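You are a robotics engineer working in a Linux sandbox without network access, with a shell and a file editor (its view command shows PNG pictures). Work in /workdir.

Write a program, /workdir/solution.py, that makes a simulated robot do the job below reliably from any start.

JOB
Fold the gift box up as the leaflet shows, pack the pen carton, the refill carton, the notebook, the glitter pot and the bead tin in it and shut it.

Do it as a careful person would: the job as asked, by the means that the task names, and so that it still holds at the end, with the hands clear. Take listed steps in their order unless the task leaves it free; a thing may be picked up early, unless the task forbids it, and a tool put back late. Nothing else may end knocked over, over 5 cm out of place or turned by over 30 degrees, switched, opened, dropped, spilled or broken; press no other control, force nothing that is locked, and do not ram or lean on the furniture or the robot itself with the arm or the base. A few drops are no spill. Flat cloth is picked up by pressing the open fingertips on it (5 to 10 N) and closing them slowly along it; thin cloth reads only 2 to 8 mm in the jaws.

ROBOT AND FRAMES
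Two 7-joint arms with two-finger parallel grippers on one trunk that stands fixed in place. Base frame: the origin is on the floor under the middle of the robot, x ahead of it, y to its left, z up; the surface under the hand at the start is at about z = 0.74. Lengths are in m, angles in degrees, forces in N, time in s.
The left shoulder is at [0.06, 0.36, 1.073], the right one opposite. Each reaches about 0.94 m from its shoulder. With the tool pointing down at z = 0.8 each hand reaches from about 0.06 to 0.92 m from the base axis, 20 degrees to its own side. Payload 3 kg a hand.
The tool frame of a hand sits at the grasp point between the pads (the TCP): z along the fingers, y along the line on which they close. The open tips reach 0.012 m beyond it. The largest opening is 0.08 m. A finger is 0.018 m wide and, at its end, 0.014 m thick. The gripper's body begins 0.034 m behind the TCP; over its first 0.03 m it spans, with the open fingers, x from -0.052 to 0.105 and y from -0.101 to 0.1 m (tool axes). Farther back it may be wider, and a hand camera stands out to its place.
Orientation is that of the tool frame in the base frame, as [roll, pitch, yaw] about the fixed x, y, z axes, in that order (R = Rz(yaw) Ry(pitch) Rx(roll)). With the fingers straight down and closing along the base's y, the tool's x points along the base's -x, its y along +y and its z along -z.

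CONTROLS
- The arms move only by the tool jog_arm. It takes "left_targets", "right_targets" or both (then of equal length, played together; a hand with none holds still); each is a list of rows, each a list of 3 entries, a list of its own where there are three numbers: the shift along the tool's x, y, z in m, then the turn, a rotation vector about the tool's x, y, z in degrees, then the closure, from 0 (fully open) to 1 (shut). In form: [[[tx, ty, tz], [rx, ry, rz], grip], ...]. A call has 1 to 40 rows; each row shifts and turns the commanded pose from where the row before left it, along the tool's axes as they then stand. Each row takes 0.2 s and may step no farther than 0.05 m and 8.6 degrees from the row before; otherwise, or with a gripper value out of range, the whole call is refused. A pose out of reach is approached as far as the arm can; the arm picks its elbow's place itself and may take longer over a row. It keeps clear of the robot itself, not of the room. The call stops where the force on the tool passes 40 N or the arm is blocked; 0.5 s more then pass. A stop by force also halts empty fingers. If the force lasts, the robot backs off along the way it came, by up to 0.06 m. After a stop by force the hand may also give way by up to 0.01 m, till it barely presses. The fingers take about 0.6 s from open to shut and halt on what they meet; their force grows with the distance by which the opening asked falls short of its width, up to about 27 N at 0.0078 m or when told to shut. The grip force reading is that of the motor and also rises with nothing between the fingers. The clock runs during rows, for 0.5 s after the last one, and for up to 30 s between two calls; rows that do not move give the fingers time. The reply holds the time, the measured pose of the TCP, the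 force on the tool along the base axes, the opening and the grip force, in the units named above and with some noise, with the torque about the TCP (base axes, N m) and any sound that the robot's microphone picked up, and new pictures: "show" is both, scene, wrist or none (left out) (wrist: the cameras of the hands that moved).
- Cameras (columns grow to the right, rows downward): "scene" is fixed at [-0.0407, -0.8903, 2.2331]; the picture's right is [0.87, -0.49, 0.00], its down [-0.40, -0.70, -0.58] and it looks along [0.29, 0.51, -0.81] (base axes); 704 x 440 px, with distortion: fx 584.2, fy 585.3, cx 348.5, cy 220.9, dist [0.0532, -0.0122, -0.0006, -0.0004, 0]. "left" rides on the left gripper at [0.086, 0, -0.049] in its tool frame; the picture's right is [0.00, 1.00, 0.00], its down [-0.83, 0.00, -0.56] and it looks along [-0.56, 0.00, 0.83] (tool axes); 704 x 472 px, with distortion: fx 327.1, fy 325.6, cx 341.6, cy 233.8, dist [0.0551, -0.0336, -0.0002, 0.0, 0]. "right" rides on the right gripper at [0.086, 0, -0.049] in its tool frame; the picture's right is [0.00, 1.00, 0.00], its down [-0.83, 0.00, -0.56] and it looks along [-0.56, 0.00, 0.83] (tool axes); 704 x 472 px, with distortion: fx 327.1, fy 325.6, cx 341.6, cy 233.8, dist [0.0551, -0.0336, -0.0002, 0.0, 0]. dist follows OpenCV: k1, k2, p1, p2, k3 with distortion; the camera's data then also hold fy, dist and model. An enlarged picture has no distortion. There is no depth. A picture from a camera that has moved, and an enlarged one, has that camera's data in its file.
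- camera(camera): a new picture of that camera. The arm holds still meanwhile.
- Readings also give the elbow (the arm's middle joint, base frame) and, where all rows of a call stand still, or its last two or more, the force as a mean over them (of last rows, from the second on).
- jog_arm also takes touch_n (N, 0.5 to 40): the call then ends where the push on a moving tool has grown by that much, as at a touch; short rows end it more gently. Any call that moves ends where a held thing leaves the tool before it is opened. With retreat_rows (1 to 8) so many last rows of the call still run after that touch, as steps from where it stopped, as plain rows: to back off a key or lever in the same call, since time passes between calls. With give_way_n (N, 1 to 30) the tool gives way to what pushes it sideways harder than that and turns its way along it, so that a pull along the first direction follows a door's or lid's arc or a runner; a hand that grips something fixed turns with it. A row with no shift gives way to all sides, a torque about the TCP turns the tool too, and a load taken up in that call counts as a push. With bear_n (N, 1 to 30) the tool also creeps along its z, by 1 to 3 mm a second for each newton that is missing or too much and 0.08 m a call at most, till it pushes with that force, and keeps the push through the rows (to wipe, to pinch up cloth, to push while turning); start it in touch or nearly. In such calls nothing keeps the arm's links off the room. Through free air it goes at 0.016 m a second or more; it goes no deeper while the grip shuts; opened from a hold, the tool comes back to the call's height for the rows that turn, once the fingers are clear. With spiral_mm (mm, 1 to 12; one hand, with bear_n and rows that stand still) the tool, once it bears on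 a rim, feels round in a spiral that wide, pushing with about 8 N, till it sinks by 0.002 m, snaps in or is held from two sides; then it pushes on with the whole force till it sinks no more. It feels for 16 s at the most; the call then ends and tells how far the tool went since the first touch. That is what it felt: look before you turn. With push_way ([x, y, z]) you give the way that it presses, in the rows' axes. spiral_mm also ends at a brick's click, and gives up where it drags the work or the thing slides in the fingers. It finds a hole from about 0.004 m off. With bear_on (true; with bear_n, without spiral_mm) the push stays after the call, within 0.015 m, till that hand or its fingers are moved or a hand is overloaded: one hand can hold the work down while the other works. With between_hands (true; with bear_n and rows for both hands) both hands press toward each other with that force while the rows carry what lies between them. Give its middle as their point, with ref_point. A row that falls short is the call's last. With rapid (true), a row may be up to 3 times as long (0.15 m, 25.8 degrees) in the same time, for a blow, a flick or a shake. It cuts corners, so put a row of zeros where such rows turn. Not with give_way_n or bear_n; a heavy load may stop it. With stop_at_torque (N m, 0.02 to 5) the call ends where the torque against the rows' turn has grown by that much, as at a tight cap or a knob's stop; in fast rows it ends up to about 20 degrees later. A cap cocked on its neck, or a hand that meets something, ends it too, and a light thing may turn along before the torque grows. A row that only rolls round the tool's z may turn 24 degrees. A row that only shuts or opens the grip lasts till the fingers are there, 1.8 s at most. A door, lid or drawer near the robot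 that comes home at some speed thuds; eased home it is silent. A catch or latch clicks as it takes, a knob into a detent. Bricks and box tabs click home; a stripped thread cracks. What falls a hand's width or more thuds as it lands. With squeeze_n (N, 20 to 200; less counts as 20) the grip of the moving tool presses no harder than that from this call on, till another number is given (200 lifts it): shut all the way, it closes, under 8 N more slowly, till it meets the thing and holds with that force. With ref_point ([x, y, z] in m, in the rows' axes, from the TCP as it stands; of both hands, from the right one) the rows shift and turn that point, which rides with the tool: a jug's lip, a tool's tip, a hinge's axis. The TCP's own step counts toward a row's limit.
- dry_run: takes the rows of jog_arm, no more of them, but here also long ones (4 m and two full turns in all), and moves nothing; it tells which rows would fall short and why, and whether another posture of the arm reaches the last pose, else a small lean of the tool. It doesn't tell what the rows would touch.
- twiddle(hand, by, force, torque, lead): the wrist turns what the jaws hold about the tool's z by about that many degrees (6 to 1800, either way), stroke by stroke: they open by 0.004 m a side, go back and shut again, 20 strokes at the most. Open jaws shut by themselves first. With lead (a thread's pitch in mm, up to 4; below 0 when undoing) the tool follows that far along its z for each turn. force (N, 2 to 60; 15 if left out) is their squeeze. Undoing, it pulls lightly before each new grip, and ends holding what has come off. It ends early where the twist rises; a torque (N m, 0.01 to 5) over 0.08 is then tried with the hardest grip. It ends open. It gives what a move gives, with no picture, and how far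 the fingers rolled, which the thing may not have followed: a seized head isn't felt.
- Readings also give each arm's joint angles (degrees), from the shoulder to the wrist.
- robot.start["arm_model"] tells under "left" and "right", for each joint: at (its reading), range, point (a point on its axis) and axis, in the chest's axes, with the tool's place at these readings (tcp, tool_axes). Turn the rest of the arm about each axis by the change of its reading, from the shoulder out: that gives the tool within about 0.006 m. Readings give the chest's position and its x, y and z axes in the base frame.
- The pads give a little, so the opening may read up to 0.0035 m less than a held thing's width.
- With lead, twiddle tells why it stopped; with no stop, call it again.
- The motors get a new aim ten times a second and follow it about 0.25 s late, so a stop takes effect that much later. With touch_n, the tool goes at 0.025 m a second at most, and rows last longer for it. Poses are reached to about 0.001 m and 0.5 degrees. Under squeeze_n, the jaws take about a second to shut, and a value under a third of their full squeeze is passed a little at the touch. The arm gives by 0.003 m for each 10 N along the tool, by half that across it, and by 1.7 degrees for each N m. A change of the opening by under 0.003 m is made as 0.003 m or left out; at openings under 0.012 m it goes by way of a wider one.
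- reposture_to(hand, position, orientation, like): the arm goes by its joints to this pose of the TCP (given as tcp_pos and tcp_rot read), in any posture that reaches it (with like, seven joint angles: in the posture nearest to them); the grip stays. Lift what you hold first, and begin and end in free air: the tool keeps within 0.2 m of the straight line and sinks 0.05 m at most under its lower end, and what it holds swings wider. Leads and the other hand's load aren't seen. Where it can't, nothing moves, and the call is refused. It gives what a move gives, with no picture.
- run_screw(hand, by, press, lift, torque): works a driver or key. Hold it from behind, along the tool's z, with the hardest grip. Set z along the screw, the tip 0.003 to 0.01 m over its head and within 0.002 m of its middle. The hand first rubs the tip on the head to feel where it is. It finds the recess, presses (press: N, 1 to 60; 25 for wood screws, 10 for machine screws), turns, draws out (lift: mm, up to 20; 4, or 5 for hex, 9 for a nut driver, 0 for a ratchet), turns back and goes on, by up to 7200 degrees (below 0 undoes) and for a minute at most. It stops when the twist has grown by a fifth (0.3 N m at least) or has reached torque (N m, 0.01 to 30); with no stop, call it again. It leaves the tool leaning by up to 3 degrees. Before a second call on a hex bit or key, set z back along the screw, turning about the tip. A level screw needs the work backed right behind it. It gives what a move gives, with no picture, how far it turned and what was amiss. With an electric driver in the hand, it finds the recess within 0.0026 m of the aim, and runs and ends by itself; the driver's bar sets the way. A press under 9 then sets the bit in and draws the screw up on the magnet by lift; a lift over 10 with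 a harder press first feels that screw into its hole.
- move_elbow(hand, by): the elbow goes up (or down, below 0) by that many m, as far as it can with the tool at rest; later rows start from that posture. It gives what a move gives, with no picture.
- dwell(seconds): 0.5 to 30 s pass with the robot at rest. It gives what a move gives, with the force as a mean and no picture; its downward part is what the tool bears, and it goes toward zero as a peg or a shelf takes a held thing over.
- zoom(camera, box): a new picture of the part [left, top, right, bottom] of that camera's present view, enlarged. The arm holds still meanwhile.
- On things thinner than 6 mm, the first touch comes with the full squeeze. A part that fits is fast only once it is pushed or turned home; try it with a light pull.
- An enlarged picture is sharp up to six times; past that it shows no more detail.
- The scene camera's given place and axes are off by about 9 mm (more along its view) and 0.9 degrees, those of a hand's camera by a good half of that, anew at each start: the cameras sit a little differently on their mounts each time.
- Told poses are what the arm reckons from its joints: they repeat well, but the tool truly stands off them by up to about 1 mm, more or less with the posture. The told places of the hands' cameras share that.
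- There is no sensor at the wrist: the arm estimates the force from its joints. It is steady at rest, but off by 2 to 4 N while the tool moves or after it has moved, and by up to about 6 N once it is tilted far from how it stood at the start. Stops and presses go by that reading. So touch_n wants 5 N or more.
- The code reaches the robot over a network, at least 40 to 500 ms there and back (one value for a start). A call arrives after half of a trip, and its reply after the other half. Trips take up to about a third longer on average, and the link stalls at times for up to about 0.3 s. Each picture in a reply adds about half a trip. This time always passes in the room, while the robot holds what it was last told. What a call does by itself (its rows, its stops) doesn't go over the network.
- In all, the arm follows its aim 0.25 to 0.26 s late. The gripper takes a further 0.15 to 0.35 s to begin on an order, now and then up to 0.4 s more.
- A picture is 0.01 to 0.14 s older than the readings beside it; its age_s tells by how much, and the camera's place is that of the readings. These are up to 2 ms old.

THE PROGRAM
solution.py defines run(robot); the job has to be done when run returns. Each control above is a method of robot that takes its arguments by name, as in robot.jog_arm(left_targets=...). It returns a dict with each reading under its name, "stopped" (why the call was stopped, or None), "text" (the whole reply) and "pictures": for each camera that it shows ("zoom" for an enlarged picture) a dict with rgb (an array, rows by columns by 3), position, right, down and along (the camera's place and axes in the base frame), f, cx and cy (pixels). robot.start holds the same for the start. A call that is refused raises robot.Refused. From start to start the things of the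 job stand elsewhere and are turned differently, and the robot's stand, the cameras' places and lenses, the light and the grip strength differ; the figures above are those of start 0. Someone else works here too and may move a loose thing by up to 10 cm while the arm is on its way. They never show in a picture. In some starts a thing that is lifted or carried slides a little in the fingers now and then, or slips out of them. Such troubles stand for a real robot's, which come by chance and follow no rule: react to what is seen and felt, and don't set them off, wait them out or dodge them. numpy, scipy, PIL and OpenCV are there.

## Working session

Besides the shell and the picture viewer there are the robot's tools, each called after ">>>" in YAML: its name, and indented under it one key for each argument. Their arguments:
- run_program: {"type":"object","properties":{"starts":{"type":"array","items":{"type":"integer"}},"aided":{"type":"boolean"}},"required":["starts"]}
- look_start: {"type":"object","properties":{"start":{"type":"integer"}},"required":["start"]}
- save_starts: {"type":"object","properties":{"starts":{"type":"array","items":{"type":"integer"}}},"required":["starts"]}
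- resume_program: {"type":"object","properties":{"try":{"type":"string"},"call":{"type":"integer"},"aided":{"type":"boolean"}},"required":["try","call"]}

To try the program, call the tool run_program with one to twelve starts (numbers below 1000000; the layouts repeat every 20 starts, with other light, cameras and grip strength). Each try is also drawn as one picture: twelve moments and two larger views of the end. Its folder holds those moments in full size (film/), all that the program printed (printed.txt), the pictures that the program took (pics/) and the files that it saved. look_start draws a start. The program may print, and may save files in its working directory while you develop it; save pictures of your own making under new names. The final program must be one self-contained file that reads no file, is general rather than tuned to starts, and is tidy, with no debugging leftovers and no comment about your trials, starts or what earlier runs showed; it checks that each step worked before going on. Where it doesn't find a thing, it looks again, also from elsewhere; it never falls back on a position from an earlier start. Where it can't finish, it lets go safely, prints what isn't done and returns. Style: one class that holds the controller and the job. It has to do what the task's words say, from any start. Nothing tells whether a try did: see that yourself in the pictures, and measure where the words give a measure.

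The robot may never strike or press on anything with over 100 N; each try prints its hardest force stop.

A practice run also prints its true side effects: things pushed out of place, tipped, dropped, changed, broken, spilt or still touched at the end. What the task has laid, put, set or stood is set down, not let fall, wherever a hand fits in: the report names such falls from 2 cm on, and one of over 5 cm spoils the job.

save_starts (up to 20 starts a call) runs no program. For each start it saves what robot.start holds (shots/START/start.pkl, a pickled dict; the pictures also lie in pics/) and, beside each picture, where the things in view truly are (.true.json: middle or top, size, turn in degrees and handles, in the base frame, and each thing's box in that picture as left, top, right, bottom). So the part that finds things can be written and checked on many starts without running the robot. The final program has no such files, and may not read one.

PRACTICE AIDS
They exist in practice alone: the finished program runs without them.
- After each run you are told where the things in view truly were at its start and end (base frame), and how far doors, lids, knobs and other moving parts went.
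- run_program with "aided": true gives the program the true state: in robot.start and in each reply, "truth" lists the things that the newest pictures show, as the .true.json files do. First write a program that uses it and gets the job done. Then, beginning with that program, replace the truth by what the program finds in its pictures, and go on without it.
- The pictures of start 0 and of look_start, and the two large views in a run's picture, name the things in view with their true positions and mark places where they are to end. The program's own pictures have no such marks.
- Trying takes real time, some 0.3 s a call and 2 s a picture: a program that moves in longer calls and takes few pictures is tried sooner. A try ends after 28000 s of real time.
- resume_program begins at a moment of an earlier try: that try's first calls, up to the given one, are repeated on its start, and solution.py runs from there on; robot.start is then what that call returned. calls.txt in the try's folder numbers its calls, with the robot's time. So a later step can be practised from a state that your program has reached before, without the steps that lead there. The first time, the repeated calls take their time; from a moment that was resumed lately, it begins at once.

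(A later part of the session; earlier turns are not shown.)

```bash
cd /workdir; cat src/a_head.py src/b_move.py
```

```text
"""Fold the gift box, pack the order in it and shut it.

Lengths are in mm, heights count from the table top and angles are in degrees. The box frame lies under the middle
of the box's floor: X points to the side that is far from the robot, Y to the front wall and away from the lid.
"""
from collections import namedtuple
from contextlib import suppress
from functools import partial
from types import SimpleNamespace

import cv2
import numpy as np
from scipy.spatial.transform import Rotation

TABLE = 740.0
HALF = 1.45  # half the card's thickness
UP = np.array([0.0, 0.0, 1.0])
TIPS = (0, 0, 12)  # the finger tips in the tool frame
HAND_HULL = np.array([[(-55, -104, -130), (34, 104, -32)], [(-60, -50, -330), (108, 50, -28)],
                      [(-11, -62, -34), (11, 62, 13)]])  # body, wrist with camera, fingers
HANDS = ('left', 'right')
SIGN = {'left': 1, 'right': -1}
OTHER = {'left': 'right', 'right': 'left'}
SHOULDER = {'left': np.array([60.0, 360.0]), 'right': np.array([60.0, -360.0])}
SIDE = {-1: 'near', 1: 'far'}
END = {-1: 'back', 1: 'front'}

# name: (length, width, height), hues of its rim (None: grey), its place in the box and the bearing of the camera there
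ITEMS = {
    'pen carton': ((148, 24, 20), (250, 305), (-47, -2, 90)),
    'refill carton': ((118, 22, 17), (195, 235), (48, -2, 90)),
    'notebook': ((76, 54, 17), (110, 175), (0, -38, 180)),
    'glitter pot': ((35, 35, 19), (22, 68), (-25, 36, 180)),
    'bead tin': ((41, 41, 19), None, (25, 35, 180)),
}
SURE = (0.95, 1.15)  # the score from which a coloured and a grey item count as found
GRIP = 7  # height of the finger tips over the bottom of a held item
CARRY = 70  # height of the finger tips while they carry
ASIDE = 18  # how far the cartons are pushed on toward the sides, where the fingers could not set them
BOARD = (280, 190, 18)
LEAFLET = (420, 134, 265)  # width of its face, how far that leans back, height

# What each stage needs, in the box frame: places that the wrists go to, points that have to be before the leaflet,
# points that have to be off the board and points that have to be on the table.
Room = namedtuple('Room', 'left right before off on')
FLOOR = [(-80, -85), (-80, 85)]
FRONT = [(-140, 158), (-88, 205), (0, 205), (88, 205), (140, 158)]
TRAY = [(-100, 105), (0, 105), (100, 105)]
ROOM = {
    'far side': Room([(22, 140), (-16, 66)], [(102, -66), (20, -66)], [(200, -130), (200, 0), (145, 155), (135, -310)],
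                     FRONT, FLOOR),
    'tray': Room([(0, 70), (85, 170), (0, 300)], [(0, -70), (-85, -170), (85, -170)],
                 [(165, -150), (165, 150), (135, -310)], FRONT + [(-110, 245), (0, 260), (110, 245)], FLOOR),
    'far wing': Room([(10, -97), (-16, -131)], [(86, -290), (15, -290)], [(190, -340), (190, -240), (110, 100)],
                     TRAY, FLOOR + [(-60, -290)]),
    'near wing': Room([(-10, -97), (16, -131)], [(-86, -290), (0, -345), (0, -410)], [(110, -330), (110, 100)],
                      TRAY, FLOOR + [(-140, -300), (-20, -375)]),
    'lid': Room([(95, 0), (0, -38), (0, 230)], [(0, -330), (0, -440), (0, -100)], [(175, -50), (175, 50), (110, -330)],
                TRAY + [(0, 150)], FLOOR),
}

# The ways in which the panels beyond the front wall and the back wall may stand: flat, sprung back, or in place.
LATCHED = {'front wall': 89.5, 'wall top': 86, 'inner wall': 93}
TRUED = {f'{side} {part}': 89.5 for side in SIDE.values() for part in ('side', 'front ear')}
CURLS = [{'wall top': top, 'inner wall': inner} for top, inner in (
    (1.4, 1.4), (12, 3), (25, 10), (28, 24), (50, 5), (53, 20), (53, 40), (50, 62))] + [LATCHED]
LIDS = [{'lid': fold} for fold in (0, 9, 20, 35, 47, 60, 75, 84, 92)]

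Pose = namedtuple('Pose', 'position axes opening')
Pad = namedtuple('Pad', 'hand crease outward camera')


class Failed(Exception):
    """A move was stopped, or a step did not work."""


def vec(*values):
    return np.array(values, float)


def along(angle):
    return vec(np.cos(np.radians(angle)), np.sin(np.radians(angle)))


def across(angle):
    return along(angle + 90)


def bearing(way):
    return np.degrees(np.arctan2(way[1], way[0]))


def unit(vectors):
    return vectors / np.maximum(np.linalg.norm(vectors, axis=-1, keepdims=True), 1e-9)


def turn(rotvec):
    return Rotation.from_rotvec(rotvec, degrees=True).as_matrix()


def spin(yaw):
    return turn(UP * yaw)


def wrap(angle, period=360):
    return (angle + period / 2) % period - period / 2


def placed(points, pose):
    """Points of a thing that stands at pose (x, y, yaw), in the frame that the pose is given in."""
    return np.asarray(points, float) @ spin(pose[2]).T + vec(pose[0], pose[1], 0)


def tool(camera, lean=(0, 0)):
    """Axes of a hand that points down, its camera to one side and its top leaning by so many degrees to X and Y."""
    x = unit(vec(*camera[:2], 0))
    return turn(vec(-lean[1], lean[0], 0)) @ np.stack([x, np.cross(-UP, x), -UP], 1)


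def on_card(*links, off=-HALF):
    """The end of a chain of panels (length, fold), on its outer face: outward from the first crease, and height."""
    point, angle = vec(0, HALF), 0
    for length, fold in links:
        angle += fold
        point = point + length * along(angle)
    return point + off * across(angle)


def dots(corners, step):
    """Points along the outline of a convex shape, the outward normal at each and the number of its edge."""
    corners = np.asarray(corners, float)
    points, normals, numbers = [], [], []
    for i, (a, b) in enumerate(zip(corners, np.roll(corners, -1, 0))):
        normal = unit(vec(b[1] - a[1], a[0] - b[0], 0))
        normal *= np.sign(normal[:2] @ (a - corners.mean(0)))
        count = max(1, round(np.linalg.norm(b - a) / step))
        points += [(*(a + (b - a) * (k + 0.5) / count), 0) for k in range(count)]
        normals += [normal] * count
        numbers += [i] * count
    return np.array(points), np.array(normals), np.array(numbers)


def oblong(length, width):
    return [(-length / 2, -width / 2), (length / 2, -width / 2), (length / 2, width / 2), (-length / 2, width / 2)]


def outside(points, pose, size):
    """How far points lie outside an oblong that stands at pose (x, y, yaw)."""
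    beyond = abs(((points - vec(*pose[:2], 0)) @ spin(pose[2]))[..., :2]) - vec(*size[:2]) / 2
    return np.linalg.norm(np.maximum(beyond, 0), axis=-1) + np.minimum(beyond.max(-1), 0)


def family(name):
    """A panel and all that hang on it."""
    return [name] + [kin for child, panel in PANELS.items() if panel.parent == name for kin in family(child)]


def blank():
    """The panels of the flat card. The first edge of each is the crease that joins it to its parent."""
    def strip(y0, y1, x0, x1):
        return [(-x0, y0), (x0, y0), (x1, y1), (-x1, y1)]

    shapes = {
        'floor': (None, strip(-96.5, 96.5, 91.5, 91.5)),
        'front wall': ('floor', strip(96.5, 144.7, 91.5, 91.5)),
        'wall top': ('front wall', strip(144.7, 151.2, 88.5, 88.5)),
        'inner wall': ('wall top', strip(151.2, 197.4, 88.5, 86)),
        'back wall': ('floor', strip(-96.5, -144.5, 91.5, 91.5)),
        'lid': ('back wall', strip(-144.5, -327.6, 87, 87)),
        'flap': ('lid', strip(-327.6, -366.8, 82.2, 70.3)),
    }
    for sx, side in SIDE.items():
        for name, parent, corners in (
                ('side', 'floor', [(91.5, -93.3), (91.5, 93.3), (139, 93.3), (139, -93.3)]),
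                ('front ear', f'{side} side', [(94, 93.3), (137.5, 93.3), (137.5, 132.9), (127, 152.9), (94, 152.9)]),
                ('back ear', f'{side} side', [(94, -93.3), (137.5, -93.3), (137.5, -128.8), (127, -148.8),
                                              (94, -148.8)]),
                ('wing', 'lid', [(87, -149.3), (87, -320.5), (126.5, -304.8), (126.5, -193.6), (118.7, -179.1),
                                 (110.3, -166.1), (104, -158.8), (96, -153.1)])):
            shapes[f'{side} {name}'] = (parent, [(sx * x, y) for x, y in corners])
    panels = {}
    for name, (parent, corners) in shapes.items():
        points, normals, numbers = dots(corners, 7)
        first = np.unique(numbers, return_index=True)[1]
        panels[name] = SimpleNamespace(
            parent=parent, points=points, normals=normals, crease=numbers == 0, hinge=points[0],
            axis=np.cross(-normals[0], UP), sides=normals[first], limits=(points * normals)[first].sum(1))
    edge = panels['inner wall'].points
    edge[(edge[:, 1] > 197) & (abs(abs(edge[:, 0]) - 50) < 17), 1] += 2.7  # the two tabs
    for panel in panels.values():
        if panel.parent:
            parent = panels[panel.parent]
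            parent.crease |= abs((parent.points - panel.hinge) @ panel.normals[0]) < 0.1
    return panels


PANELS = blank()
SLOTS = [np.concatenate(part) for part in zip(*(dots(np.add(oblong(36.5, 4.6), (x, 90.2)), 3) for x in (-50, 50)))]


class GiftBox:
    """Drives the two arms, keeps track of the card and its folds, and does the job."""

    def __init__(self, robot):
        self.robot, self.now = robot, dict(robot.start)
        self.aim = {hand: Pose(*self.measured(hand), min(self.width(hand), 80)) for hand in HANDS}
        self.mount = {hand: np.zeros(6) for hand in HANDS}
        self.angle = dict.fromkeys(PANELS, 0.0)
        self.box = vec(500, -130, 0)
        self.white = np.ones(3, np.float32)
        self.items = {}
        self.board = self.leaflet = self.table_edge = self.held = self.in_hand = None

    # ---------------------------------------------------------------- readings

    def call(self, control, **arguments):
        try:
            reply = getattr(self.robot, control)(**arguments)
        except self.robot.Refused as refusal:
            raise Failed(f'{control} was refused: {refusal}') from refusal
        self.now.update(reply)
        return reply

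    def measured(self, hand):
        axes = Rotation.from_euler('xyz', self.now[f'{hand}_tcp_rot'], degrees=True).as_matrix()
        return 1000 * vec(*self.now[f'{hand}_tcp_pos']) - TABLE * UP, axes

    def width(self, hand):
        return 1000 * self.now[f'{hand}_width']

    def force(self, hand):
        return vec(*self.now[f'{hand}_wrist_force']) @ spin(self.box[2])

    def in_box(self, points):
        return (points - vec(*self.box[:2], 0)) @ spin(self.box[2])

    def place_of(self, hand, point=TIPS):
        position, axes = self.measured(hand)
        return self.in_box(position + axes @ point)

    def jacobian(self, hand):
        model = self.robot.start['arm_model'][hand]
        points, axes = np.array([*model['point'], model['tcp']]), np.array(model['axis'])
        for i, change in enumerate(np.subtract(self.now[f'{hand}_joint angles'], model['at'])):
            rotation = turn(axes[i] * change)
            points[i + 1:] = (points[i + 1:] - points[i]) @ rotation.T + points[i]
            axes[i + 1:] = axes[i + 1:] @ rotation.T
        return np.vstack([np.cross(axes, points[7] - points[:7]).T, axes.T])

    # ---------------------------------------------------------------- moving

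    def pose(self, hand, place, axes, point=TIPS, opening=None, push=None):
        """The pose that brings a point of the tool to a place in the box frame, allowing for the give under a push."""
        axes = spin(self.box[2]) @ axes
        position = placed(place, self.box) - axes @ point
        if push is not None:
            force, jacobian = spin(self.box[2]) @ push, self.jacobian(hand)
            torque = np.cross(axes @ point, force) / 1000
            give = jacobian @ (vec(0.5, 0.5, 0.5, 0.5, 1.4, 1.4, 1.4) * (np.r_[force, torque] @ jacobian))
            position = position + give[:3] + axes @ (vec(0.145, 0.145, 0.29) * (force @ axes))
            axes = turn(np.degrees(give[3:] / 1000) + 1.7 * torque) @ axes
        return Pose(position, axes, opening)

    def rows(self, hand, way, speed, rate):
        """Rows for jog_arm that lead through the poses of a way, at so many mm and degrees a second at the most."""
        rows = []
        for position, axes, opening in way:
            start = self.aim[hand]
            rotvec = Rotation.from_matrix(start.axes.T @ axes).as_rotvec(degrees=True)
            seconds = max(np.linalg.norm(position - start.position) / speed, np.linalg.norm(rotvec) / rate)
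            count = max(1, int(np.ceil(seconds / 0.2 - 1e-6)))
            self.aim[hand] = Pose(position, axes, start.opening if opening is None else opening)
            grip = float(np.clip(1 - self.aim[hand].opening / 80, 0, 1))
            for k in range(count):
                shift = (position - start.position) @ start.axes @ turn(rotvec * k / count) / count / 1000
                rows.append([shift.tolist(), (rotvec / count).tolist(), grip])
        return rows

    def move(self, hand, way, speed=200, rate=40, other_way=None, **options):
        """Move a hand, or both, through the poses of a way."""
        ways = {hand: way, OTHER[hand]: other_way} if other_way else {hand: way}
        rows = {hand: self.rows(hand, way, speed, rate) for hand, way in ways.items()}
        count = max(map(len, rows.values()))
        for mine in rows.values():
            mine += [[[0, 0, 0], [0, 0, 0], mine[-1][2]]] * (count - len(mine))
        for first in range(0, count, 40):
            reply = self.call('jog_arm', **{f'{h}_targets': rows[h][first:first + 40] for h in rows}, **options)
            short = 'out of reach' in reply['text']
            if reply['stopped'] or short:
                for halted in HANDS if reply['stopped'] else rows:
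                    self.aim[halted] = Pose(*self.measured(halted), self.aim[halted].opening)
                raise Failed(reply['stopped'] or f'a pose of the {hand} hand is out of reach')

    def feel(self, hand, way, speed, **options):
        """Move as far as it goes: a stop is no failure here."""
        with suppress(Failed):
            self.move(hand, way, speed, **options)

    def shifted(self, hand, shift, opening=None):
        return Pose(self.aim[hand].position + shift, self.aim[hand].axes, opening)

    @staticmethod
    def backed(pose, distance):
        """A pose moved on the level toward the side of its camera."""
        return pose._replace(position=pose.position + distance * unit(pose.axes[:, 0] * (1, 1, 0)))

    @staticmethod
    def wrist_turn(hand, position, axes):
        """The tool's tilt, and the bearing of its camera, counted on the way round that the last joint can go."""
        pivot = np.cross(UP, -axes[:, 2])
        tilt = unit(pivot) * np.degrees(np.arctan2(np.linalg.norm(pivot), -axes[2, 2]))
        middle = bearing(position[:2] - SHOULDER[hand]) + 180 - 45 * SIGN[hand]
        return tilt, middle + wrap(bearing(turn(-tilt) @ axes[:, 0]) - middle)

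    def travel(self, hand, goal, height=95, speed=250):
        """Go up to a height, across, and down to a pose in free air."""
        start = self.aim[hand]
        (tilt0, yaw0), (tilt1, yaw1) = (self.wrist_turn(hand, *pose[:2]) for pose in (start, goal))
        top0, top1 = (vec(*pose.position[:2], max(pose.position[2], height)) for pose in (start, goal))
        count = 1 + int(max(np.linalg.norm(top1 - top0) / (0.18 * speed),
                            np.hypot(yaw1 - yaw0, np.linalg.norm(tilt1 - tilt0)) / 8))
        way = [Pose(top0, start.axes, None)]
        for k in [*np.arange(1, count + 1) / count, 1]:
            axes = turn(tilt0 + k * (tilt1 - tilt0)) @ tool(along(yaw0 + k * (yaw1 - yaw0)))
            way.append(Pose(top0 + k * (top1 - top0), axes, goal.opening))
        for above in (60, 45, 30, 15, 0):
            if above <= top1[2] - goal.position[2]:
                way.append(goal._replace(position=goal.position + above * UP))
        self.move(hand, way, speed, 42)

    def settle(self, hand):
        """In free air, take the measured pose for the commanded one where a stop has set them apart."""
        position, axes = self.measured(hand)
        aim = self.aim[hand]
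        if np.linalg.norm(position - aim.position) > 2.5 or np.linalg.norm(axes - aim.axes) > 0.035:
            self.aim[hand] = Pose(position, axes, aim.opening)

    def wait(self, seconds):
        self.call('dwell', seconds=seconds)

    def rest(self, hand, y=190):
        """Hover beside the tray, with the camera on it. The right hand goes over the lid, once that is up."""
        sign = SIGN[hand]
        goal = self.pose(hand, (0, sign * y, 110), tool((0, sign), (0, 10 * sign)), opening=80)
        if np.linalg.norm(goal.position - self.aim[hand].position) > 4:
            self.travel(hand, goal, 260 if hand == 'right' and self.angle['back wall'] > 15 else 95)

    def park(self, hand):
        self.travel(hand, Pose(vec(500, 370 * SIGN[hand] - 70, 300), tool((-1, 0)), None), 200)

    def swing_elbow_out(self):
        """Close to its shoulder the right arm may turn its elbow inward, into the way of the left arm."""
        if self.now['right_elbow'][1] < -0.39:
            return
        self.let_go()
        self.rest('left')
        self.travel('right', Pose(vec(450, -450, 340), tool((0, -1)), 80))
        reply = self.call('reposture_to', hand='right', position=self.now['right_tcp_pos'],
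                          orientation=self.now['right_tcp_rot'], like=[-65, 35, 50, 120, -30, 50, -80])
        self.settle('right')
        if reply['stopped']:
            raise Failed(reply['stopped'])

    def hold(self, hand, spot, lean=0, push=31):
        """Press the card on the table with the open finger tips, after a last look from just above it."""
        if self.held == (hand, spot):
            return
        last, before = self.held or (hand, (np.inf, np.inf))
        height = 25 if np.linalg.norm(np.subtract(spot, before)) < 45 else 95
        self.let_go()
        if last != hand:
            self.rest(last)
        axes, point = tool((0, SIGN[hand]), (0, lean * SIGN[hand])), (9 * (lean > 0), 0, 12)

        def at(z, force=0):
            return self.pose(hand, (*spot, z), axes, point, 80, -force * UP)

        for _ in range(3):
            self.travel(hand, at(25), height)
            if self.look() < 8:
                break
        idle = self.force(hand)[2]
        self.held = hand, spot
        self.move(hand, [at(12)], 60)
        self.move(hand, [at(3.2), at(3.2, 0.8 * push)], 20)
        self.move(hand, [at(3.2, 1.8 * push - (self.force(hand)[2] - idle))], 20)
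        if self.force(hand)[2] - idle < 0.6 * push:
            raise Failed('the hand does not bear on the card')

    def let_go(self):
        if self.held:
            hand, self.held = self.held[0], None
            position, axes = self.measured(hand)
            self.move(hand, [Pose(position + 10 * UP, axes, None)], 30)

    def at(self, pad, spot, push=None, opening=80, x=0, y=None, lean=0, pitch=0, yaw=0):
        """The pose that brings the tip of the outer pad to a spot (outward from a crease, height), pushing so hard.

        x and y name another point of the tips, toward the camera and outward. lean tilts the top of the hand outward,
        pitch lowers the camera and yaw brings it inward.
        """
        outward, camera = vec(*pad.outward, 0), vec(*pad.camera, 0)
        axes = turn(np.cross(outward, camera) * yaw) @ turn(np.cross(UP, camera) * pitch) @ tool(camera, outward * lean)
        place = vec(*pad.crease, spot[1]) + outward * spot[0] + camera * x
        push = None if push is None else outward * push[0] + UP * push[1]
        return self.pose(pad.hand, place, axes, self.pad_point(pad, x, opening / 2 if y is None else y), opening, push)

    @staticmethod
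    def pad_point(pad, x, y):
        return vec(x, y * np.sign(tool(pad.camera)[:2, 1] @ pad.outward), TIPS[2])

    def pad_spot(self, pad, x, y):
        place = self.place_of(pad.hand, self.pad_point(pad, x, y))
        return vec((place[:2] - pad.crease) @ pad.outward, place[2])
```

```bash
cd /workdir; cat src/e_job.py
```

```text
    # ---------------------------------------------------------------- keeping track

    def look(self, hinges=()):
        """Find the box anew with both cameras. Gives how far it was from where it was thought to be."""
        return self.locate([self.view(hand) for hand in HANDS], hinges)

    def locate(self, views, hinges=()):
        before, angles = self.box, dict(self.angle)
        self.fit(views, hinges)
        count, share = self.agreement(views)
        if share < 0.6 and not self.held:
            near = self.box, self.angle
            self.box, self.angle = before, angles
            self.seek_box(views, 120, 30)
            self.fit(views, hinges, reaches=(14, 8, 4, 2.5))
            if self.agreement(views)[0] < 1.3 * count + 10:
                self.box, self.angle = near
        return np.linalg.norm((self.box - before) * (1, 1, 4))

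    def measure(self, variants=({},), **ranges):
        """Measure the folds of the named panels, each within a range."""
        views = [self.view(hand) for hand in HANDS]
        for name, (low, high) in ranges.items():
            self.gauge(views, name, low, high, variants)
        self.locate(views, [kin for name in ranges for kin in family(name)])

    def take_stock(self, variants=({},), **ranges):
        """With the hands clear, find the box and measure some of its folds."""
        self.let_go()
        self.rest('left')
        self.rest('right', 345)
        self.look()
        if ranges:
            self.measure(variants, **ranges)

    def overview(self):
        """Pictures from high above the table, with both cameras looking straight down."""
        axes, ways = tool((-1, 0)) @ turn((0, 34.2, 0)), []
        for hand, camera in zip(HANDS, (vec(470, 250, 460), vec(470, -170, 510))):
            position = self.aim[hand].position
            ways.append([self.shifted(hand, UP * max(0, 300 - position[2])),
                         Pose(vec(min(position[0], 550), position[1], 380), self.aim[hand].axes, None),
                         Pose(camera - axes @ (86, 0, -49), axes, 80)])
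        self.move('left', ways[0], 240, other_way=ways[1])
        return [self.view(hand) for hand in HANDS]

    def survey(self):
        """Find the flat card, learn from it how the cameras sit, and find what stands round it."""
        above = self.overview()
        self.seek_box(above, 220, 45)
        self.fit(above, reaches=(14, 8, 5))
        if self.agreement(above)[0] < 40:
            raise Failed('the card is not to be seen')
        self.park('left')
        close = []
        for hand, middle in (('right', -120), ('left', 50)):
            for joint, y, z in ((85, 80, 110), (0, 0, 200), (-85, -80, 110)):
                position = placed((0, middle + y, z + 12), self.box)
                camera = along(bearing(position[:2] - SHOULDER[hand]) + 180 + SIGN[hand] * joint)
                self.travel(hand, Pose(position, tool(camera), 80), 120)
                close.append(self.view(hand))
            if hand == 'right':
                self.park(hand)
        self.rest('left')
        self.fit(above + close, reaches=(14, 8, 4, 2.5, 2.5), calibrate=True)
        if min(self.agreement([view])[1] for view in above + close) < 0.5:
            raise Failed('the pictures do not agree on where the card is')
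        self.find_white(above[0])
        self.find_room(above + close)
        self.rest('right')

    # ---------------------------------------------------------------- making room

    def lack(self, stage, boxes, spare):
        """By how much each place of the box falls short of the room that a stage needs, with some to spare."""
        def spread(points):
            points = np.array(points, float)
            x, y = along(boxes[:, 2]).T[:, None], across(boxes[:, 2]).T[:, None]
            flat = boxes[:, None, :2] + points[:, :1] * x + points[:, 1:] * y
            return np.dstack([flat, np.zeros(flat.shape[:2])])

        room = ROOM[stage]
        margins = [((self.leaflet - spread(room.before))[..., :2] @ along(self.leaflet[2])),
                   outside(spread(room.off), self.board, BOARD), spread(room.on)[..., 0] - self.table_edge,
                   3 * (5 - boxes[:, 2:]), 3 * (boxes[:, 2:] + 13)]
        for hand, points in zip(HANDS, room):
            radius = np.linalg.norm(spread(points)[..., :2] - SHOULDER[hand], axis=2)
            margins += [radius - 310, 770 - radius]
        return np.linalg.norm(np.maximum(spare - np.hstack(margins), 0), axis=1)

    def best_place(self, stage):
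        """The nearest place that suits a stage and, as far as may be, those after it."""
        steps = np.arange(-130, 131, 10)
        boxes = np.stack(np.meshgrid(self.box[0] + steps, self.box[1] + steps, np.arange(-15, 8, 2.5)), -1)
        boxes = boxes.reshape(-1, 3)
        later = list(ROOM)[list(ROOM).index(stage) + 1:]
        cost = self.lack(stage, boxes, 0) + 0.3 * self.lack(stage, boxes, 20)
        cost += 0.04 * sum(self.lack(name, boxes, 10) for name in later)
        return boxes[np.argmin(cost + 0.02 * np.linalg.norm((boxes - self.box) * (1, 1, 2), axis=1))]

    def make_room(self, stage):
        """Where a stage lacks room, slide the box to a better place by its near side."""
        goal = self.best_place(stage)
        here, there = self.lack(stage, np.array([self.box, goal]), 0)
        if here < there + 3:
            return

        def pinch(opening, z=24):
            return self.pose('left', (-92, 20, z), tool((0, 1)), opening=opening)

        self.let_go()
        self.rest('right', 330)
        self.travel('left', pinch(40, 85))
        self.look()
        self.travel('left', pinch(40), 85)
        self.move('left', [pinch(0)] * 4)
        gripped = 1 < self.width('left') < 6
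        if gripped:
            self.box = goal
            self.move('left', [pinch(0)], 60, 15)
        self.move('left', [pinch(24)] * 3 + [pinch(24, 90)], 100)
        self.rest('right', 330)
        self.look()
        if not gripped:
            raise Failed('the side is not between the fingers')

    # ---------------------------------------------------------------- folding

    def pry(self, name, pad, length, peak, opening=80):
        """Lift a panel off the table by friction: press a pad against its edge, rock it up and carry the edge on."""
        hand, push, rock = pad.hand, 11, 16
        heel = partial(self.at, pad, opening=opening, lean=2.1, x=-8.5, yaw=-5)
        toe = partial(heel, x=8.5, yaw=5, pitch=rock)
        self.travel(hand, heel((length + 3, 9)))
        self.look()
        self.move(hand, [heel((length + 3, 7))], 15)
        idle = self.force(hand)
        self.move(hand, [heel((length + 3, 0.6)), heel((length + 3, 0.4), (0, -5))], 15)
        ground = self.pad_spot(pad, -8.5, opening / 2)[1] - 0.1
        self.move(hand, [heel((length + 3, ground), (0, -1)), heel((length, ground), (0, -1)),
                         heel((length, ground), (-0.7 * push, -2))], 10)
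        edge = self.pad_spot(pad, -8.5, opening / 2)[0] + 0.04 * (self.force(hand) - idle)[:2] @ pad.outward
        way = [heel((edge, ground), (-push, -1))]
        for pitch in range(2, rock + 1, 2):
            rise = 17 * along(pitch)[1] + 0.4
            way.append(heel((edge - rise ** 2 / 2 / length, ground + rise), (-push, rise / 6), pitch=pitch))
        self.move(hand, way, 20, 12)
        self.move(hand, [heel((edge - 0.3, ground + rise), (-push, 0.8), pitch=rock, yaw=0),
                         toe((edge - 0.3, ground + 0.4), (-push, 0.8))], rate=20)

        def arc(angle, out=0):
            return on_card((edge + out, angle)) - (0, rise - ground - 0.4)

        angles = np.arange(430 / length, peak + 1, 3)
        self.move(hand, [toe(arc(angle), (-0.85 * push, min(angle / 8, 2.5))) for angle in angles], 30)
        rest = 0.6 * (peak - 14)
        way = [toe(arc(peak + k * (rest - peak)), (-push * (1 - k), 0)) for k in (0.25, 0.5, 0.75, 1)]
        self.move(hand, way + [toe(arc(rest, 5)), toe((edge + 5, 30)), self.backed(toe((edge + 5, 40)), 20)], 50)
        self.measure(**{name: (0, rest + 10)})

    def sweep(self, name, at, hand, length, peak, stiffening=0, overhang=0):
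        """Push a panel that stands off the table over to peak, let the crease set, and let the panel spring back."""
        start = self.angle[name]
        edge = on_card((length, start))
        gap, lever = edge[1] - max(6.2, edge[1] - 9), length - 10

        def torque(angle):
            return min(12 * (angle - start), 190) + stiffening * max(0, angle - 134)

        self.travel(hand, at((edge[0] + 4, min(edge[1] - gap, lever))), 40 + edge[1])
        way = []
        for angle in np.arange(start, 88, 5):
            out, top = on_card((length, angle))
            z, push = min(top - gap, lever), torque(angle) / length / (along(angle) @ (0.35, 1))
            way.append(at((out - overhang * max(top - z, 0) * (angle < 75), z), (-push, 0.35 * push * (angle < 65))))
        for angle in [*range(92, peak - 3, 6), peak]:
            way.append(at(on_card((lever, angle)), torque(angle) / lever * across(angle), over=True))
        self.move(hand, way, 50)
        self.wait(5)
        out = on_card((length, min(0.6 * (peak - 14), 88)))[0] + 5
        way = [at(on_card((lever, a)), over=True) for a in range(peak - 10, 90, -10)]
        self.move(hand, way + [at((out, lever)), self.backed(at((out, 58)), 10), self.backed(at((out, 66)), 35)], 100)
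        self.measure(**{name: (0, 110)})

    def stand_up(self, name, pad, length, holds, peak, least, stiffening=0, back=0):
        """Fold a side or a wing upright. The other hand holds the card: at one spot for prying, at another after."""
        def at(spot, push=None, over=False):
            return self.backed(self.at(pad, spot, push, x=8.5 * over, pitch=16), back)

        for _ in range(9):
            if self.angle[name] >= least:
                return
            flat = self.angle[name] < 7
            self.hold(OTHER[pad.hand], *holds[not flat])
            if flat:
                self.pry(name, pad, length, 22 + 670 / length)
            else:
                self.sweep(name, at, pad.hand, length, peak, stiffening)
                peak += 2
        raise Failed(f'the {name} does not stand up')

    def fold_side(self, sx):
        hand = 'right' if sx > 0 else 'left'
        y = SIGN[hand]
        if sx > 0:
            self.make_room('far side')
        pad = Pad(hand, (91.5 * sx, (68 - 2 * sx) * y), (sx, 0), (0, y))
        holds = ((22 * sx, -68 * y), 22), ((38, -80), 10) if sx < 0 else ((-16, 80), 0)
        self.stand_up(f'{SIDE[sx]} side', pad, 47.5, holds, 148, 76, stiffening=16, back=8)
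        self.angle.update({f'{SIDE[sx]} {end} ear': -11 for end in END.values()})
        self.rest(hand)

    def turn_ear(self, hand, sx, sy):
        """Sweep an ear into the tray with the outer finger."""
        name = f'{SIDE[sx]} {END[sy]} ear'
        rise, inward = vec(sx * along(86)[0], 0, along(86)[1]), vec(-sx * along(86)[1], 0, along(86)[0])
        root, end, axes = vec(91.5 * sx, 93.3 * sy, HALF), vec(0, sy, 0), tool((0, sy), (0, 12 * sy))
        corners = np.array([(x, np.sign(axes[0, 1] * sx) * (25 + y), -z) for x in (-9, 9)
                            for y, z in ((0, 0), (0, 16), (14, 0), (22, 32))]) @ axes.T
        way = []
        for angle in [*range(-36, 160, 12), 160]:
            cos, sin = along(angle)
            face, tips = sin * end - cos * inward, root + 20 * rise + 38 * (cos * end + sin * inward)
            tips, level = vec(tips[0] - 32 * sx, tips[1], 15), unit(face * (1, 1, 0))
            tips += level * (HALF - ((tips + corners - root) @ face).min()) / (level @ face)
            way.append(self.pose(hand, tips, axes, opening=50))
        self.travel(hand, way[max(0, int(self.angle[name] // 12))], 75)
        self.move(hand, way[max(0, int(self.angle[name] // 12)):], 80)
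        if sy < 0:
            self.wait(4)
        self.move(hand, way[-2:7:-1] + [way[8]._replace(position=way[8].position + 48 * UP)], 120)
        self.angle[name] = 97 if sy < 0 else 79

    def fold_ears(self, sy):
        hand = 'left' if sy > 0 else 'right'
        if sy < 0:
            self.make_room('tray')
        self.hold(OTHER[hand], (0, -70 * sy), push=18)
        names = {sx: f'{SIDE[sx]} {END[sy]} ear' for sx in SIDE}
        for sx, name in names.items():
            if self.angle[name] < 66:
                self.turn_ear(hand, sx, sy)
        if sy > 0:
            for sx in SIDE:
                at = partial(self.at, Pad(hand, (91.5 * sx, 66), (sx, 0), (0, 1)), pitch=10)
                self.travel(hand, at((24, 36)), 75)
                self.move(hand, [at((1.5, 36), (-3, 0)), at((24, 36)), at((24, 62))], 50)
        self.rest(hand)
        self.measure(**{name: (-10, 130) for name in names.values()})
        if min(self.angle[name] for name in names.values()) < 66:
            raise Failed('an ear does not stay in')

    def on_inner(self, wall, curl, length=45.3, off=-HALF):
        """A spot on the inner wall, where the front wall is folded so far and the two creases above it by curl more."""
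        top, inner = self.angle['wall top'] + 0.55 * curl, self.angle['inner wall'] + 0.45 * curl
        return on_card((48.2, wall), (6.5, top), (length, inner), off=off)

    def gauge_front(self, variants=({},)):
        """Measure the front wall from above: from the side, the camera would see it edge on."""
        self.travel('left', self.pose('left', (0, 150, 130), tool((-1, 0)), opening=48), 130)
        self.measure(variants, **{'front wall': (0, 62)})

    def take_stock_of_front(self):
        self.take_stock(CURLS, **{'front wall': (0, 62)})
        self.gauge_front(CURLS)

    def raise_front(self, pad):
        """Crease the front wall, so that it stays half way up."""
        for _ in range(7):
            if self.angle['front wall'] < 8:
                self.pry('front wall', pad, 100.9, 57)
        inner, start = self.on_inner, self.angle['front wall']
        if start < 8:
            raise Failed('the front wall does not come off the table')
        back = partial(self.at, pad, opening=14, y=-21)
        self.travel('left', back(inner(start, -3) + (9, -12)), 100)
        way = [back(inner(wall, (wall - start) / 5 - 3) + (3, -12)) for wall in np.arange(start, 56, 6)]
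        way += [back(inner(wall, 11, length), (-2, 0)) for wall, length in ((62, 32), (70, 31), (78, 30), (85, 30))]
        self.move('left', way, 80)
        self.wait(4)
        self.move('left', [back(inner(wall, 1, 32)) for wall in (75, 65, 55, 47)] + [back((85, 80))], 80)
        self.gauge_front()
        if self.angle['front wall'] < 35:
            raise Failed('the front wall does not stay up')

    def roll_front(self, pad):
        """Roll the inner wall over the ears, with the end of one finger on its edge."""
        start, bent = self.angle['front wall'], self.angle['wall top'] + self.angle['inner wall']

        def on_edge(wall, curl, lean=28, push=0, gap=0):
            lean = np.clip(90 - start - bent / 2, 0, lean)
            spot = self.on_inner(wall, max(curl - bent, min(curl, 20) - 3), off=-HALF * (curl > 45))
            way = along(90 - 1.2 * lean)
            return self.at(pad, spot + gap * way, -push * way, 48, y=-31, lean=lean)

        self.travel('left', on_edge(start, 3, gap=8), 110, 150)
        self.move('left', [on_edge(start, 3), on_edge(start + 2, 8, push=9)], 20)
        self.move('left', [on_edge(*row) for row in (
            (start + 4, 13, 28, 9), (60, 20, 27, 8), (65, 30, 23, 7), (70, 40, 19, 6), (75, 50, 14, 5), (80, 60, 9, 5),
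            (84, 70, 4, 5), (86, 80, 0, 5))], 40)
        inner = partial(self.at, pad, opening=48, y=-24)
        spots = [spot for spot in ((-38, 55), (-37, 49), (-36, 44), (-35, 40)) if spot[1] < self.place_of('left')[2]]
        self.move('left', [inner(spot, (0, -6)) for spot in spots] + [inner((-33.5, 32), (3, -5))], 25, touch_n=15)

    def drag_front(self, pad):
        """Draw the wall up by a finger near its top, where the inner wall is bent too far to be taken by its edge."""
        end = partial(self.at, pad, opening=48, y=-31)
        start = self.angle['front wall']
        self.travel('left', end(self.on_inner(start, 0, 6) + (0, 12)), 110, 150)
        spots = [self.on_inner(wall, 2, 6) for wall in np.arange(start, 88, 6)]
        spots += [self.on_inner(88, 6, 16), (-24, 47), (-29, 41), (-32, 34), (-33, 27)]
        self.move('left', [end(spots[0] + (0, 3))] + [end(spot, (-3, -7)) for spot in spots], 30)

    def latch(self, pad):
        """Swing the inner wall against the ears with one pad, and press its tabs into the floor with the palm.

        A pinch would lock the two walls together and keep the tabs from riding up over the floor.
        """
        inner = partial(self.at, pad, opening=48, y=-24)
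        self.move('right', [self.shifted('right', 2.5 * UP)], 20)
        self.move('left', [inner((out, z), push) for out, z, *push in (
            (-27, 24, 4, -3), (-22, 23, 6, 0), (-18, 25, 8, 1), (-14, 26, 9, 1), (-10, 26, 10, 1))], 30)
        for push in (12, 17, 8):
            way = [inner((-7.5, z), (push, -down)) for z, down in ((26, 0), (9, 8), (6, 15), (6, 26), (6, 26))]
            self.move('left', way, 20)
            if 'click' in self.now['text']:
                break
        self.move('left', [inner((-12, 10)), inner((-20, 14)), inner((-20, 70))], 60)

    def fold_front(self):
        pad = Pad('left', (0, 96.5), (0, 1), (-1, 0))
        if self.angle['front wall'] < 70:
            self.hold('right', (0, -78))
            if self.angle['front wall'] < 35:
                self.raise_front(pad)
            if self.angle['wall top'] + self.angle['inner wall'] < 85:
                self.roll_front(pad)
            else:
                self.drag_front(pad)
            self.latch(pad)
            self.angle.update(TRUED, **LATCHED)
            self.take_stock_of_front()
        if self.angle['front wall'] < 70:
            raise Failed('the tabs of the inner wall do not hold')
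        self.angle.update(TRUED, **LATCHED)

    def fold_wing(self, sx):
        self.make_room(f'{SIDE[sx]} wing')
        pad = Pad('right', (87 * sx, -290), (sx, 0), (0, -1))
        self.stand_up(f'{SIDE[sx]} wing', pad, 39.5, (((10 * sx, -165), 23), ((-16 * sx, -168), 10)), 153, 86)

    def fold_flap(self):
        """Crease the flap only so far that it stays springy: its rub on the inner wall keeps the lid down."""
        def at(spot, push=(0, 0), over=False):
            return self.pose('right', (0, -327.6 - spot[0], spot[1]), tool((0, -1), (0, -14)), (-9, 0, 12), 50,
                             vec(0, -push[0], push[1]))

        self.swing_elbow_out()
        self.hold('left', (0, -180), 10)
        for _ in range(9):
            if self.angle['flap'] < 7:
                self.pry('flap', Pad('right', (0, -327.6), (0, -1), (-1, 0)), 39.4, 44, 50)
            elif self.angle['flap'] < 55:
                self.sweep('flap', at, 'right', 39.4, 112, overhang=0.25)
        if self.angle['flap'] < 55:
            raise Failed('the flap does not stand up')

    def raise_lid(self):
        """Crease the back wall and the lid, and leave the lid leaning open."""
        pad, flap = Pad('right', (0, -96.5), (0, -1), (-1, 0)), self.angle['flap']
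        if self.angle['back wall'] >= 25:
            return
        self.make_room('lid')
        self.hold('left', (0, 50), push=18)

        def pinch(total, opening, above=0):
            fold = min(total / 2, 22)
            spot = on_card((48, total - fold), (183.1, fold), (22 + above, flap), off=0)
            return self.at(pad, spot, opening=opening, y=0, lean=90 - total - flap)

        self.travel('right', pinch(0, 30))
        self.move('right', [pinch(0, 0)] * 4)
        if self.width('right') < 1:
            self.move('right', [pinch(0, 30)] * 2 + [pinch(0, 30, 40)])
            raise Failed('the flap is not between the fingers')
        self.move('right', [pinch(total, 0) for total in range(4, 49, 4)], 100)
        self.wait(3)
        way = [pinch(total, 0) for total in (40, 32, 24, 18)]
        self.move('right', way + [pinch(18, 40)] * 3 + [pinch(18, 40, 40)], 100)

        def push(wall, fold, force=0):
            lean, total = np.interp(wall, (8, 50, 90), (10, 35, 40)), wall + fold
            spot, point = on_card((48, wall), (165, fold)), (-9, 0, 12)
            if total + lean < 90:
                spot, point = on_card((48, wall), (184, fold), off=-1), (-9, 0, -6)
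            way = force * across(total)
            return self.pose('right', (0, -96.5 - spot[0], spot[1]), tool((0, -1), (0, -lean)), point, 60,
                             vec(0, -way[0], way[1]))

        self.travel('right', self.backed(push(5, 4), 35), 130)
        self.move('right', [push(5, 4)] + [push(wall, min(wall, 22), 1) for wall in range(6, 87, 4)], 100)
        self.wait(4)
        self.move('right', [push(wall, np.interp(wall, (45, 85), (5, 20))) for wall in range(80, 30, -6)], 100)
        self.move('right', [self.shifted('right', spin(self.box[2]) @ (0, -40, 0))])
        self.angle['lid'] = 8
        self.let_go()
        self.rest('left')
        self.measure(**{'back wall': (0, 60)})
        if self.angle['back wall'] < 25:
            raise Failed('the lid does not stay up')
```

```bash
cd /workdir; cat src/f_pack.py src/g_shut.py
```

```text
    # ---------------------------------------------------------------- packing

    def floor_at(self, place):
        """The height of what lies under a place: the floor of the box, the board or the table."""
        point = vec(*place[:2], 0)
        if outside(point, self.box, (183, 193)) < 0:
            return 2 * HALF
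        return BOARD[2] if outside(point, self.board, BOARD) < 0 else 0

    def spot_item(self, name, view, middle, reach):
        """Look for an item within reach of a place, and note where it lies."""
        floor = self.floor_at(middle)
        score, place = self.find_item(name, view, middle, reach, floor)
        if self.floor_at(place) != floor:
            score, place = self.find_item(name, view, place, 40, self.floor_at(place))
        if score > SURE[ITEMS[name][1] is None]:
            self.items[name] = place
            return True
        return False

    def look_down(self, place):
        """A picture from above a place: straight down where the arm reaches so far, else with the hand upright."""
        x, y, axes = place[0], min(place[1], 380), tool((0, 1), (0, -34.2))
        if np.linalg.norm(vec(x, y - 200) - SHOULDER['left']) < 700:
            self.travel('left', Pose(vec(x, y - 30, 350) - axes @ (86, 0, -49), axes, 80), 200)
        else:
            self.travel('left', self.over(vec(x, y + 30, 90), 180, 80), 190)
        return self.view('left')

    def seek_items(self, names, places):
        """Look down on one place after another until all the items are found."""
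        for place in places:
            view = self.look_down(place)
            names = [name for name in names if not self.spot_item(name, view, place, 190)]
            if not names:
                return
        raise Failed(f'the {names[0]} is not to be seen')

    @staticmethod
    def over(place, z, opening=None):
        """The finger tips at height z over a place, the camera toward its yaw and raised to clear the walls."""
        axes = tool(along(place[2]), -3 * along(place[2]))
        return Pose(vec(*place[:2], z) - axes @ TIPS, axes, opening)

    def grip_for(self, name):
        """Place and yaw at which to take an item: across its width, with the fingers clear of the other things."""
        (length, width, _), _, (_, _, heading) = ITEMS[name]
        place = self.items[name]
        fingers = [(x, y * (width / 2 + 22), 0) for x in (-9, 9) for y in (-1, 1)]

        def cost(yaw):
            points = placed(fingers, (*place[:2], yaw))
            gaps = [outside(points, at, ITEMS[other][0]) for other, at in self.items.items() if other != name]
            gap = np.min([abs(outside(points, self.box, (183, 193))) - 10, *gaps])
            return abs(wrap(yaw - heading - self.box[2])) + 30 * max(0, 5 - gap)

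        yaws = heading + self.box[2] + np.arange(-90, 90, 15) if length == width else (place[2], place[2] + 180)
        return vec(*place[:2], min(yaws, key=cost))

    def approach(self, name):
        """Bring the open hand over an item, and make sure of its place from there."""
        for _ in range(4):
            grip = self.grip_for(name)
            self.travel('left', self.over(grip, 85, min(80, ITEMS[name][0][1] + 30)), 85)
            if not self.spot_item(name, self.view('left'), grip, 60):
                beside = placed((0, 200, 0), self.box)
                self.seek_items([name], (grip, self.board, beside, self.box))
            elif np.linalg.norm(self.items[name][:2] - grip[:2]) < 15:
                return
        raise Failed(f'the {name} is not where it was seen')

    def lower(self, place, z):
        """Go down to height z, or until the hand meets something. Gives how far it stayed above z."""
        self.feel('left', [self.over(place, z)], 25, touch_n=8)
        return self.place_of('left')[2] - z

    def holds(self, name):
        _, width, height = ITEMS[name][0]
        shut = self.in_hand == name and self.aim['left'].opening == 0
        return shut and min(width, height) - 5 < self.width('left') < width + 3

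    def pick(self, name):
        opening, grip = ITEMS[name][0][1] + 16, self.grip_for(name)
        z = self.floor_at(grip) + GRIP
        self.travel('left', self.over(grip, 62, opening), 62)
        if self.lower(grip, z) < 4:
            self.in_hand = name
            self.move('left', [self.over(grip, z, 0)] * 4)
        if not self.holds(name):
            self.move('left', [self.shifted('left', 0, opening)] * 3 + [self.over(grip, 62)], 80)
            self.settle('left')

    def carry(self, name):
        """Take the item in the hand over its place in the tray. Gives where the hand has to set it down."""
        x, y, heading = ITEMS[name][2]

        def goal():
            return vec(*placed((x, y, 0), self.box)[:2], self.box[2] + heading)

        self.travel('left', self.over(goal(), CARRY), CARRY, 200)
        view = self.view('left')
        self.locate([view, self.view('right')])
        hand = vec(*self.measured('left')[0][:2], bearing(self.measured('left')[1][:, 0]))
        score, seen = self.find_item(name, view, hand, 30, CARRY - GRIP, hand[2] + np.arange(-6, 7, 3))
        slide = (seen - hand)[:2] @ along(hand[2]) if score > 0.8 else 0
        return goal() - vec(*(slide * along(goal()[2])), 0)

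    def put(self, name):
        place = self.carry(name)
        if not self.holds(name):
            print(f'The {name} has slipped out.')
            return
        self.move('left', [self.over(place, CARRY)] * 2)
        if self.lower(place, 2 * HALF + GRIP - 1) > 12:
            self.move('left', [self.over(place, CARRY)], 60)
            self.settle('left')
            raise Failed(f'the {name} does not go in')
        self.release(place)
        self.items[name] = place

    def release(self, place):
        self.move('left', [self.shifted('left', 0, self.width('left') + 12)] * 3 + [self.over(place, 85)], 80)
        self.settle('left')

    def put_back(self, name):
        """Set the item in the hand down where it was taken from."""
        grip = self.grip_for(name)
        self.travel('left', self.over(grip, CARRY), CARRY, 200)
        self.lower(grip, self.floor_at(grip) + GRIP - 1)
        self.release(grip)

    def nudge(self, name):
        """Push a carton on toward its side wall with the inner pad; the outer finger stays outside the tray."""
        (_, width, _), _, (x, _, _) = ITEMS[name]
        now, y, _ = self.in_box(vec(*self.items[name][:2], 0))

        def pad(middle, z):
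            place = placed((middle + np.sign(x) * (40 - width / 2), y, 0), self.box)
            return self.over(vec(*place[:2], self.box[2] + 90), z, 80)

        start, end = np.sign(x) * max(abs(now) - 8, abs(x) - 12), x + np.sign(x) * ASIDE
        self.travel('left', pad(start, 12), 70)
        self.move('left', [pad(end, 12)], 30)
        self.move('left', [pad(end - 6 * np.sign(x), 12), pad(end - 6 * np.sign(x), 70)], 100)
        self.items[name] = vec(*placed((end, y, 0), self.box)[:2], self.items[name][2])

    def amiss(self, name, aside=0):
        """How far an item's ends lie from where they belong, across and along the tray."""
        (length, width, _), _, (x, y, heading) = ITEMS[name]
        place = self.items[name]
        error = abs(self.in_box(vec(*place[:2], 0))[:2] - (x + np.sign(x) * aside, y))
        return error + abs(along(wrap(place[2] - self.box[2] - heading, 180))[1]) * vec(length - width, 0) / 2

    def pack(self, name):
        aside = ASIDE * ('carton' in name)
        if name not in self.items:
            self.seek_items([other for other in ITEMS if other not in self.items],
                            [self.board, self.board + (60, 60, 0), self.board - (60, 60, 0)])
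        for _ in range(7):
            if self.holds(name):
                self.put(name)
            self.approach(name)
            if (self.amiss(name, aside) < (8, 10)).all():
                return
            if aside and (self.amiss(name) < (14, 10)).all():
                self.nudge(name)
            else:
                self.pick(name)
        raise Failed(f'the {name} does not get to its place')

    def check_order(self):
        """Look into the tray, and see to any item that is not where it was put."""
        if self.in_hand and self.holds(self.in_hand):
            self.pack(self.in_hand)
        view = self.look_down(self.box)
        doubtful = [name for name in ITEMS if not self.spot_item(name, view, self.items[name], 25)
                    or (self.amiss(name, ASIDE * ('carton' in name)) > (10, 12)).any()]
        for name in doubtful:
            self.pack(name)

    # ---------------------------------------------------------------- shutting

    def on_lid(self, wall, fold, length, lean, force=0, above=0):
        """The right hand, leaning back, with its front finger on the lid so far from the lid's crease."""
        axes, total = tool((-1, 0), (0, -lean)), wall + fold
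        spot, y, z = on_card((48, wall), (length, fold), off=-HALF - above), 54 if total + lean < 180 else 40, 12
        if total + lean < 104:
            spot, y, z = on_card((48, wall), (184, fold), off=-1), 54 + (183 - length) / 4, length - 171
        way = force * across(total)
        return self.pose('right', (0, -96.5 - spot[0], spot[1]), axes, (0, y * np.sign(axes[1, 1]), z), 80,
                         vec(0, -way[0], way[1]))

    def astride(self, fold, force=0, gap=0.3, above=0):
        """The right hand with one finger on the lid and the other behind the back wall, as a stop for the box."""
        lengths = np.arange(40, 100, 0.1)
        spans = np.array([on_card((48, 90), (length, fold)) - (HALF + gap, 38) for length in lengths])
        best = np.argmin(abs(np.linalg.norm(spans, axis=1) - 80))
        return self.on_lid(90, fold, lengths[best], bearing(spans[best] * (-1, 1)), force, above)

    def on_flap(self, fold, flap, length, force=0, off=0):
        spot, way = on_card((48, 90), (183.1, fold), (length, flap), off=-HALF - off), force * across(90 + fold + flap)
        return self.pose('left', (0, -96.5 - spot[0], spot[1]), tool((0, 1), (0, 40)), (-9, 0, 12), 50,
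                         vec(0, -way[0], way[1]))

    def tuck(self):
        """Swing the lid down and tuck its flap in behind the front wall."""
        def on_wall(z, y=97, force=0):
            return self.pose('left', (0, y, z), tool((0, 1), (0, 40)), (9, 0, 12), 50, -force * UP)

        self.travel('left', on_wall(60), 120)
        self.move('left', [on_wall(51), on_wall(51, force=14)], 20)
        wall, fold, flap = (self.angle[name] for name in ('back wall', 'lid', 'flap'))
        first = self.on_lid(wall, fold, 171, 20)
        self.travel('right', first._replace(position=first.position - 20 * spin(self.box[2])[:, 1]), 210)
        way = [self.on_lid(a, max(fold, np.interp(a - wall, (0, 15), (fold, 20))), 171, min(20 + 0.65 * (a - wall), 35))
               for a in np.arange(wall, 88, 4)]
        self.move('right', way + [self.on_lid(90, max(a, fold), 171, 35) for a in (24, 28)], 100)
        self.move('right', [self.on_lid(90, max(a, fold), np.interp(a, (28, 50), (171, 90)), 35, 1)
                            for a in range(30, 51, 4)], 80)
        self.move('left', [on_wall(52), on_wall(58, 105), on_wall(85, 160)], 60)
        way = [self.astride(a, 2, gap) for a, gap in ((58, 8), (62, 6), (66, 4), (70, 2), (73, 0.3))]
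        self.move('right', [self.on_lid(90, 54, 82, 34, 2)] + way, 40)
        self.move('left', [self.on_flap(73, flap, 30, off=10)], 80)
        self.move('left', [self.on_flap(73, a, 30, min((a - flap) / 5, 3)) for a in np.linspace(flap, 101, 7)], 20)
        folds = (75, 77, 79, 81)
        self.move('left', [self.on_flap(a, 101, 30 - (a - 73) * 2.2, 3) for a in folds], 20,
                  other_way=[self.astride(a, 3) for a in folds])
        self.move('left', [self.on_flap(81, 101, 12, off=8), on_wall(85, 160)], 50)
        self.move('right', [self.astride(a, 4) for a in (84, 86)], 10)
        self.wait(4)
        self.move('right', [self.astride(86, gap=6, above=6)], 30)
        self.move('right', [self.shifted('right', 80 * UP)])
        self.angle.update({'back wall': 88, 'lid': 89, 'flap': 88})

    def shut(self):
        def on_rim(z, force=0):
            return self.pose('left', (0, 87, z), tool((0, 1)), opening=60, push=-force * UP)

        if self.angle['back wall'] + self.angle['lid'] < 160:
            self.rest('left')
            self.measure(**{'back wall': (20, 70)})
            self.tuck()
            self.take_stock(LIDS[3:], **{'back wall': (40, 92)})
        if self.angle['back wall'] + self.angle['lid'] >= 160:
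            self.travel('left', on_rim(100), 115)
            self.move('left', [on_rim(52.5), on_rim(52.5, 10)], 25)
            self.wait(3)
            self.move('left', [on_rim(70)], 40)
            self.angle.update({'back wall': 88, 'lid': 92})
            self.take_stock(LIDS[3:], **{'back wall': (40, 92)})
        if self.angle['back wall'] + self.angle['lid'] < 172:
            raise Failed('the lid does not stay down')

    # ---------------------------------------------------------------- the job

    def back_off(self):
        """Let go of the card, and lift both hands clear of it and of each other."""
        self.held = None
        for hand in HANDS:
            if self.aim[hand].opening < 30 and self.width(hand) < 10:
                self.feel(hand, [self.shifted(hand, 0, 30)] * 3, 80)
        left, right = (self.aim[hand].position for hand in HANDS)
        rise = UP * max(20, 120 - min(left[2], right[2]))
        apart = unit(left - right) * (50, 50, 0) * (np.linalg.norm((left - right)[:2]) < 300)
        ways = [[self.shifted(hand, 0.6 * rise), self.shifted(hand, rise + SIGN[hand] * apart)] for hand in HANDS]
        self.feel('left', ways[0], 80, other_way=ways[1])
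        for hand in HANDS:
            self.settle(hand)

    def steps(self):
        """Each step, and how to find out how far it has got before it is tried again."""
        def stock(*names, variants=({},), low=0, high=110):
            return partial(self.take_stock, variants, **dict.fromkeys(names, (low, high)))

        steps = [('find the card', self.survey, self.back_off)]
        for sx, side in SIDE.items():
            steps += [(f'fold the {side} side', partial(self.fold_side, sx), stock(f'{side} side'))]
        for sy, end in END.items():
            ears = [f'{side} {end} ear' for side in SIDE.values()]
            steps += [(f'fold the {end} ears', partial(self.fold_ears, sy), stock(*ears, low=-12))]
        steps += [('fold the front wall', self.fold_front, self.take_stock_of_front)]
        for sx, side in reversed(SIDE.items()):
            steps += [(f'fold the {side} wing', partial(self.fold_wing, sx), stock(f'{side} wing'))]
        steps += [('fold the flap', self.fold_flap, stock('flap')),
                  ('raise the lid', self.raise_lid, stock('back wall', variants=LIDS[:3], high=60))]
        steps += [(f'pack the {name}', partial(self.pack, name), self.look) for name in ITEMS]
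        return steps + [('check the order', self.check_order, self.look),
                        ('shut the lid', self.shut, stock('back wall', variants=LIDS, low=20, high=92))]

    def attempt(self, task, step, take_stock):
        for again in range(4):
            try:
                if again:
                    take_stock()
                step()
                return True
            except (Failed, ValueError) as failure:
                print(f'Could not {task}: {failure}.')
                self.back_off()
        return False

    def run(self):
        steps = self.steps()
        while steps and self.attempt(*steps[0]):
            steps.pop(0)
        if self.in_hand and self.holds(self.in_hand):
            with suppress(Failed):
                self.put_back(self.in_hand)
        self.back_off()
        print(f'Not done: {", ".join(step[0] for step in steps)}.' if steps else 'The box is folded, packed and shut.')


def run(robot):
    GiftBox(robot).run()
```

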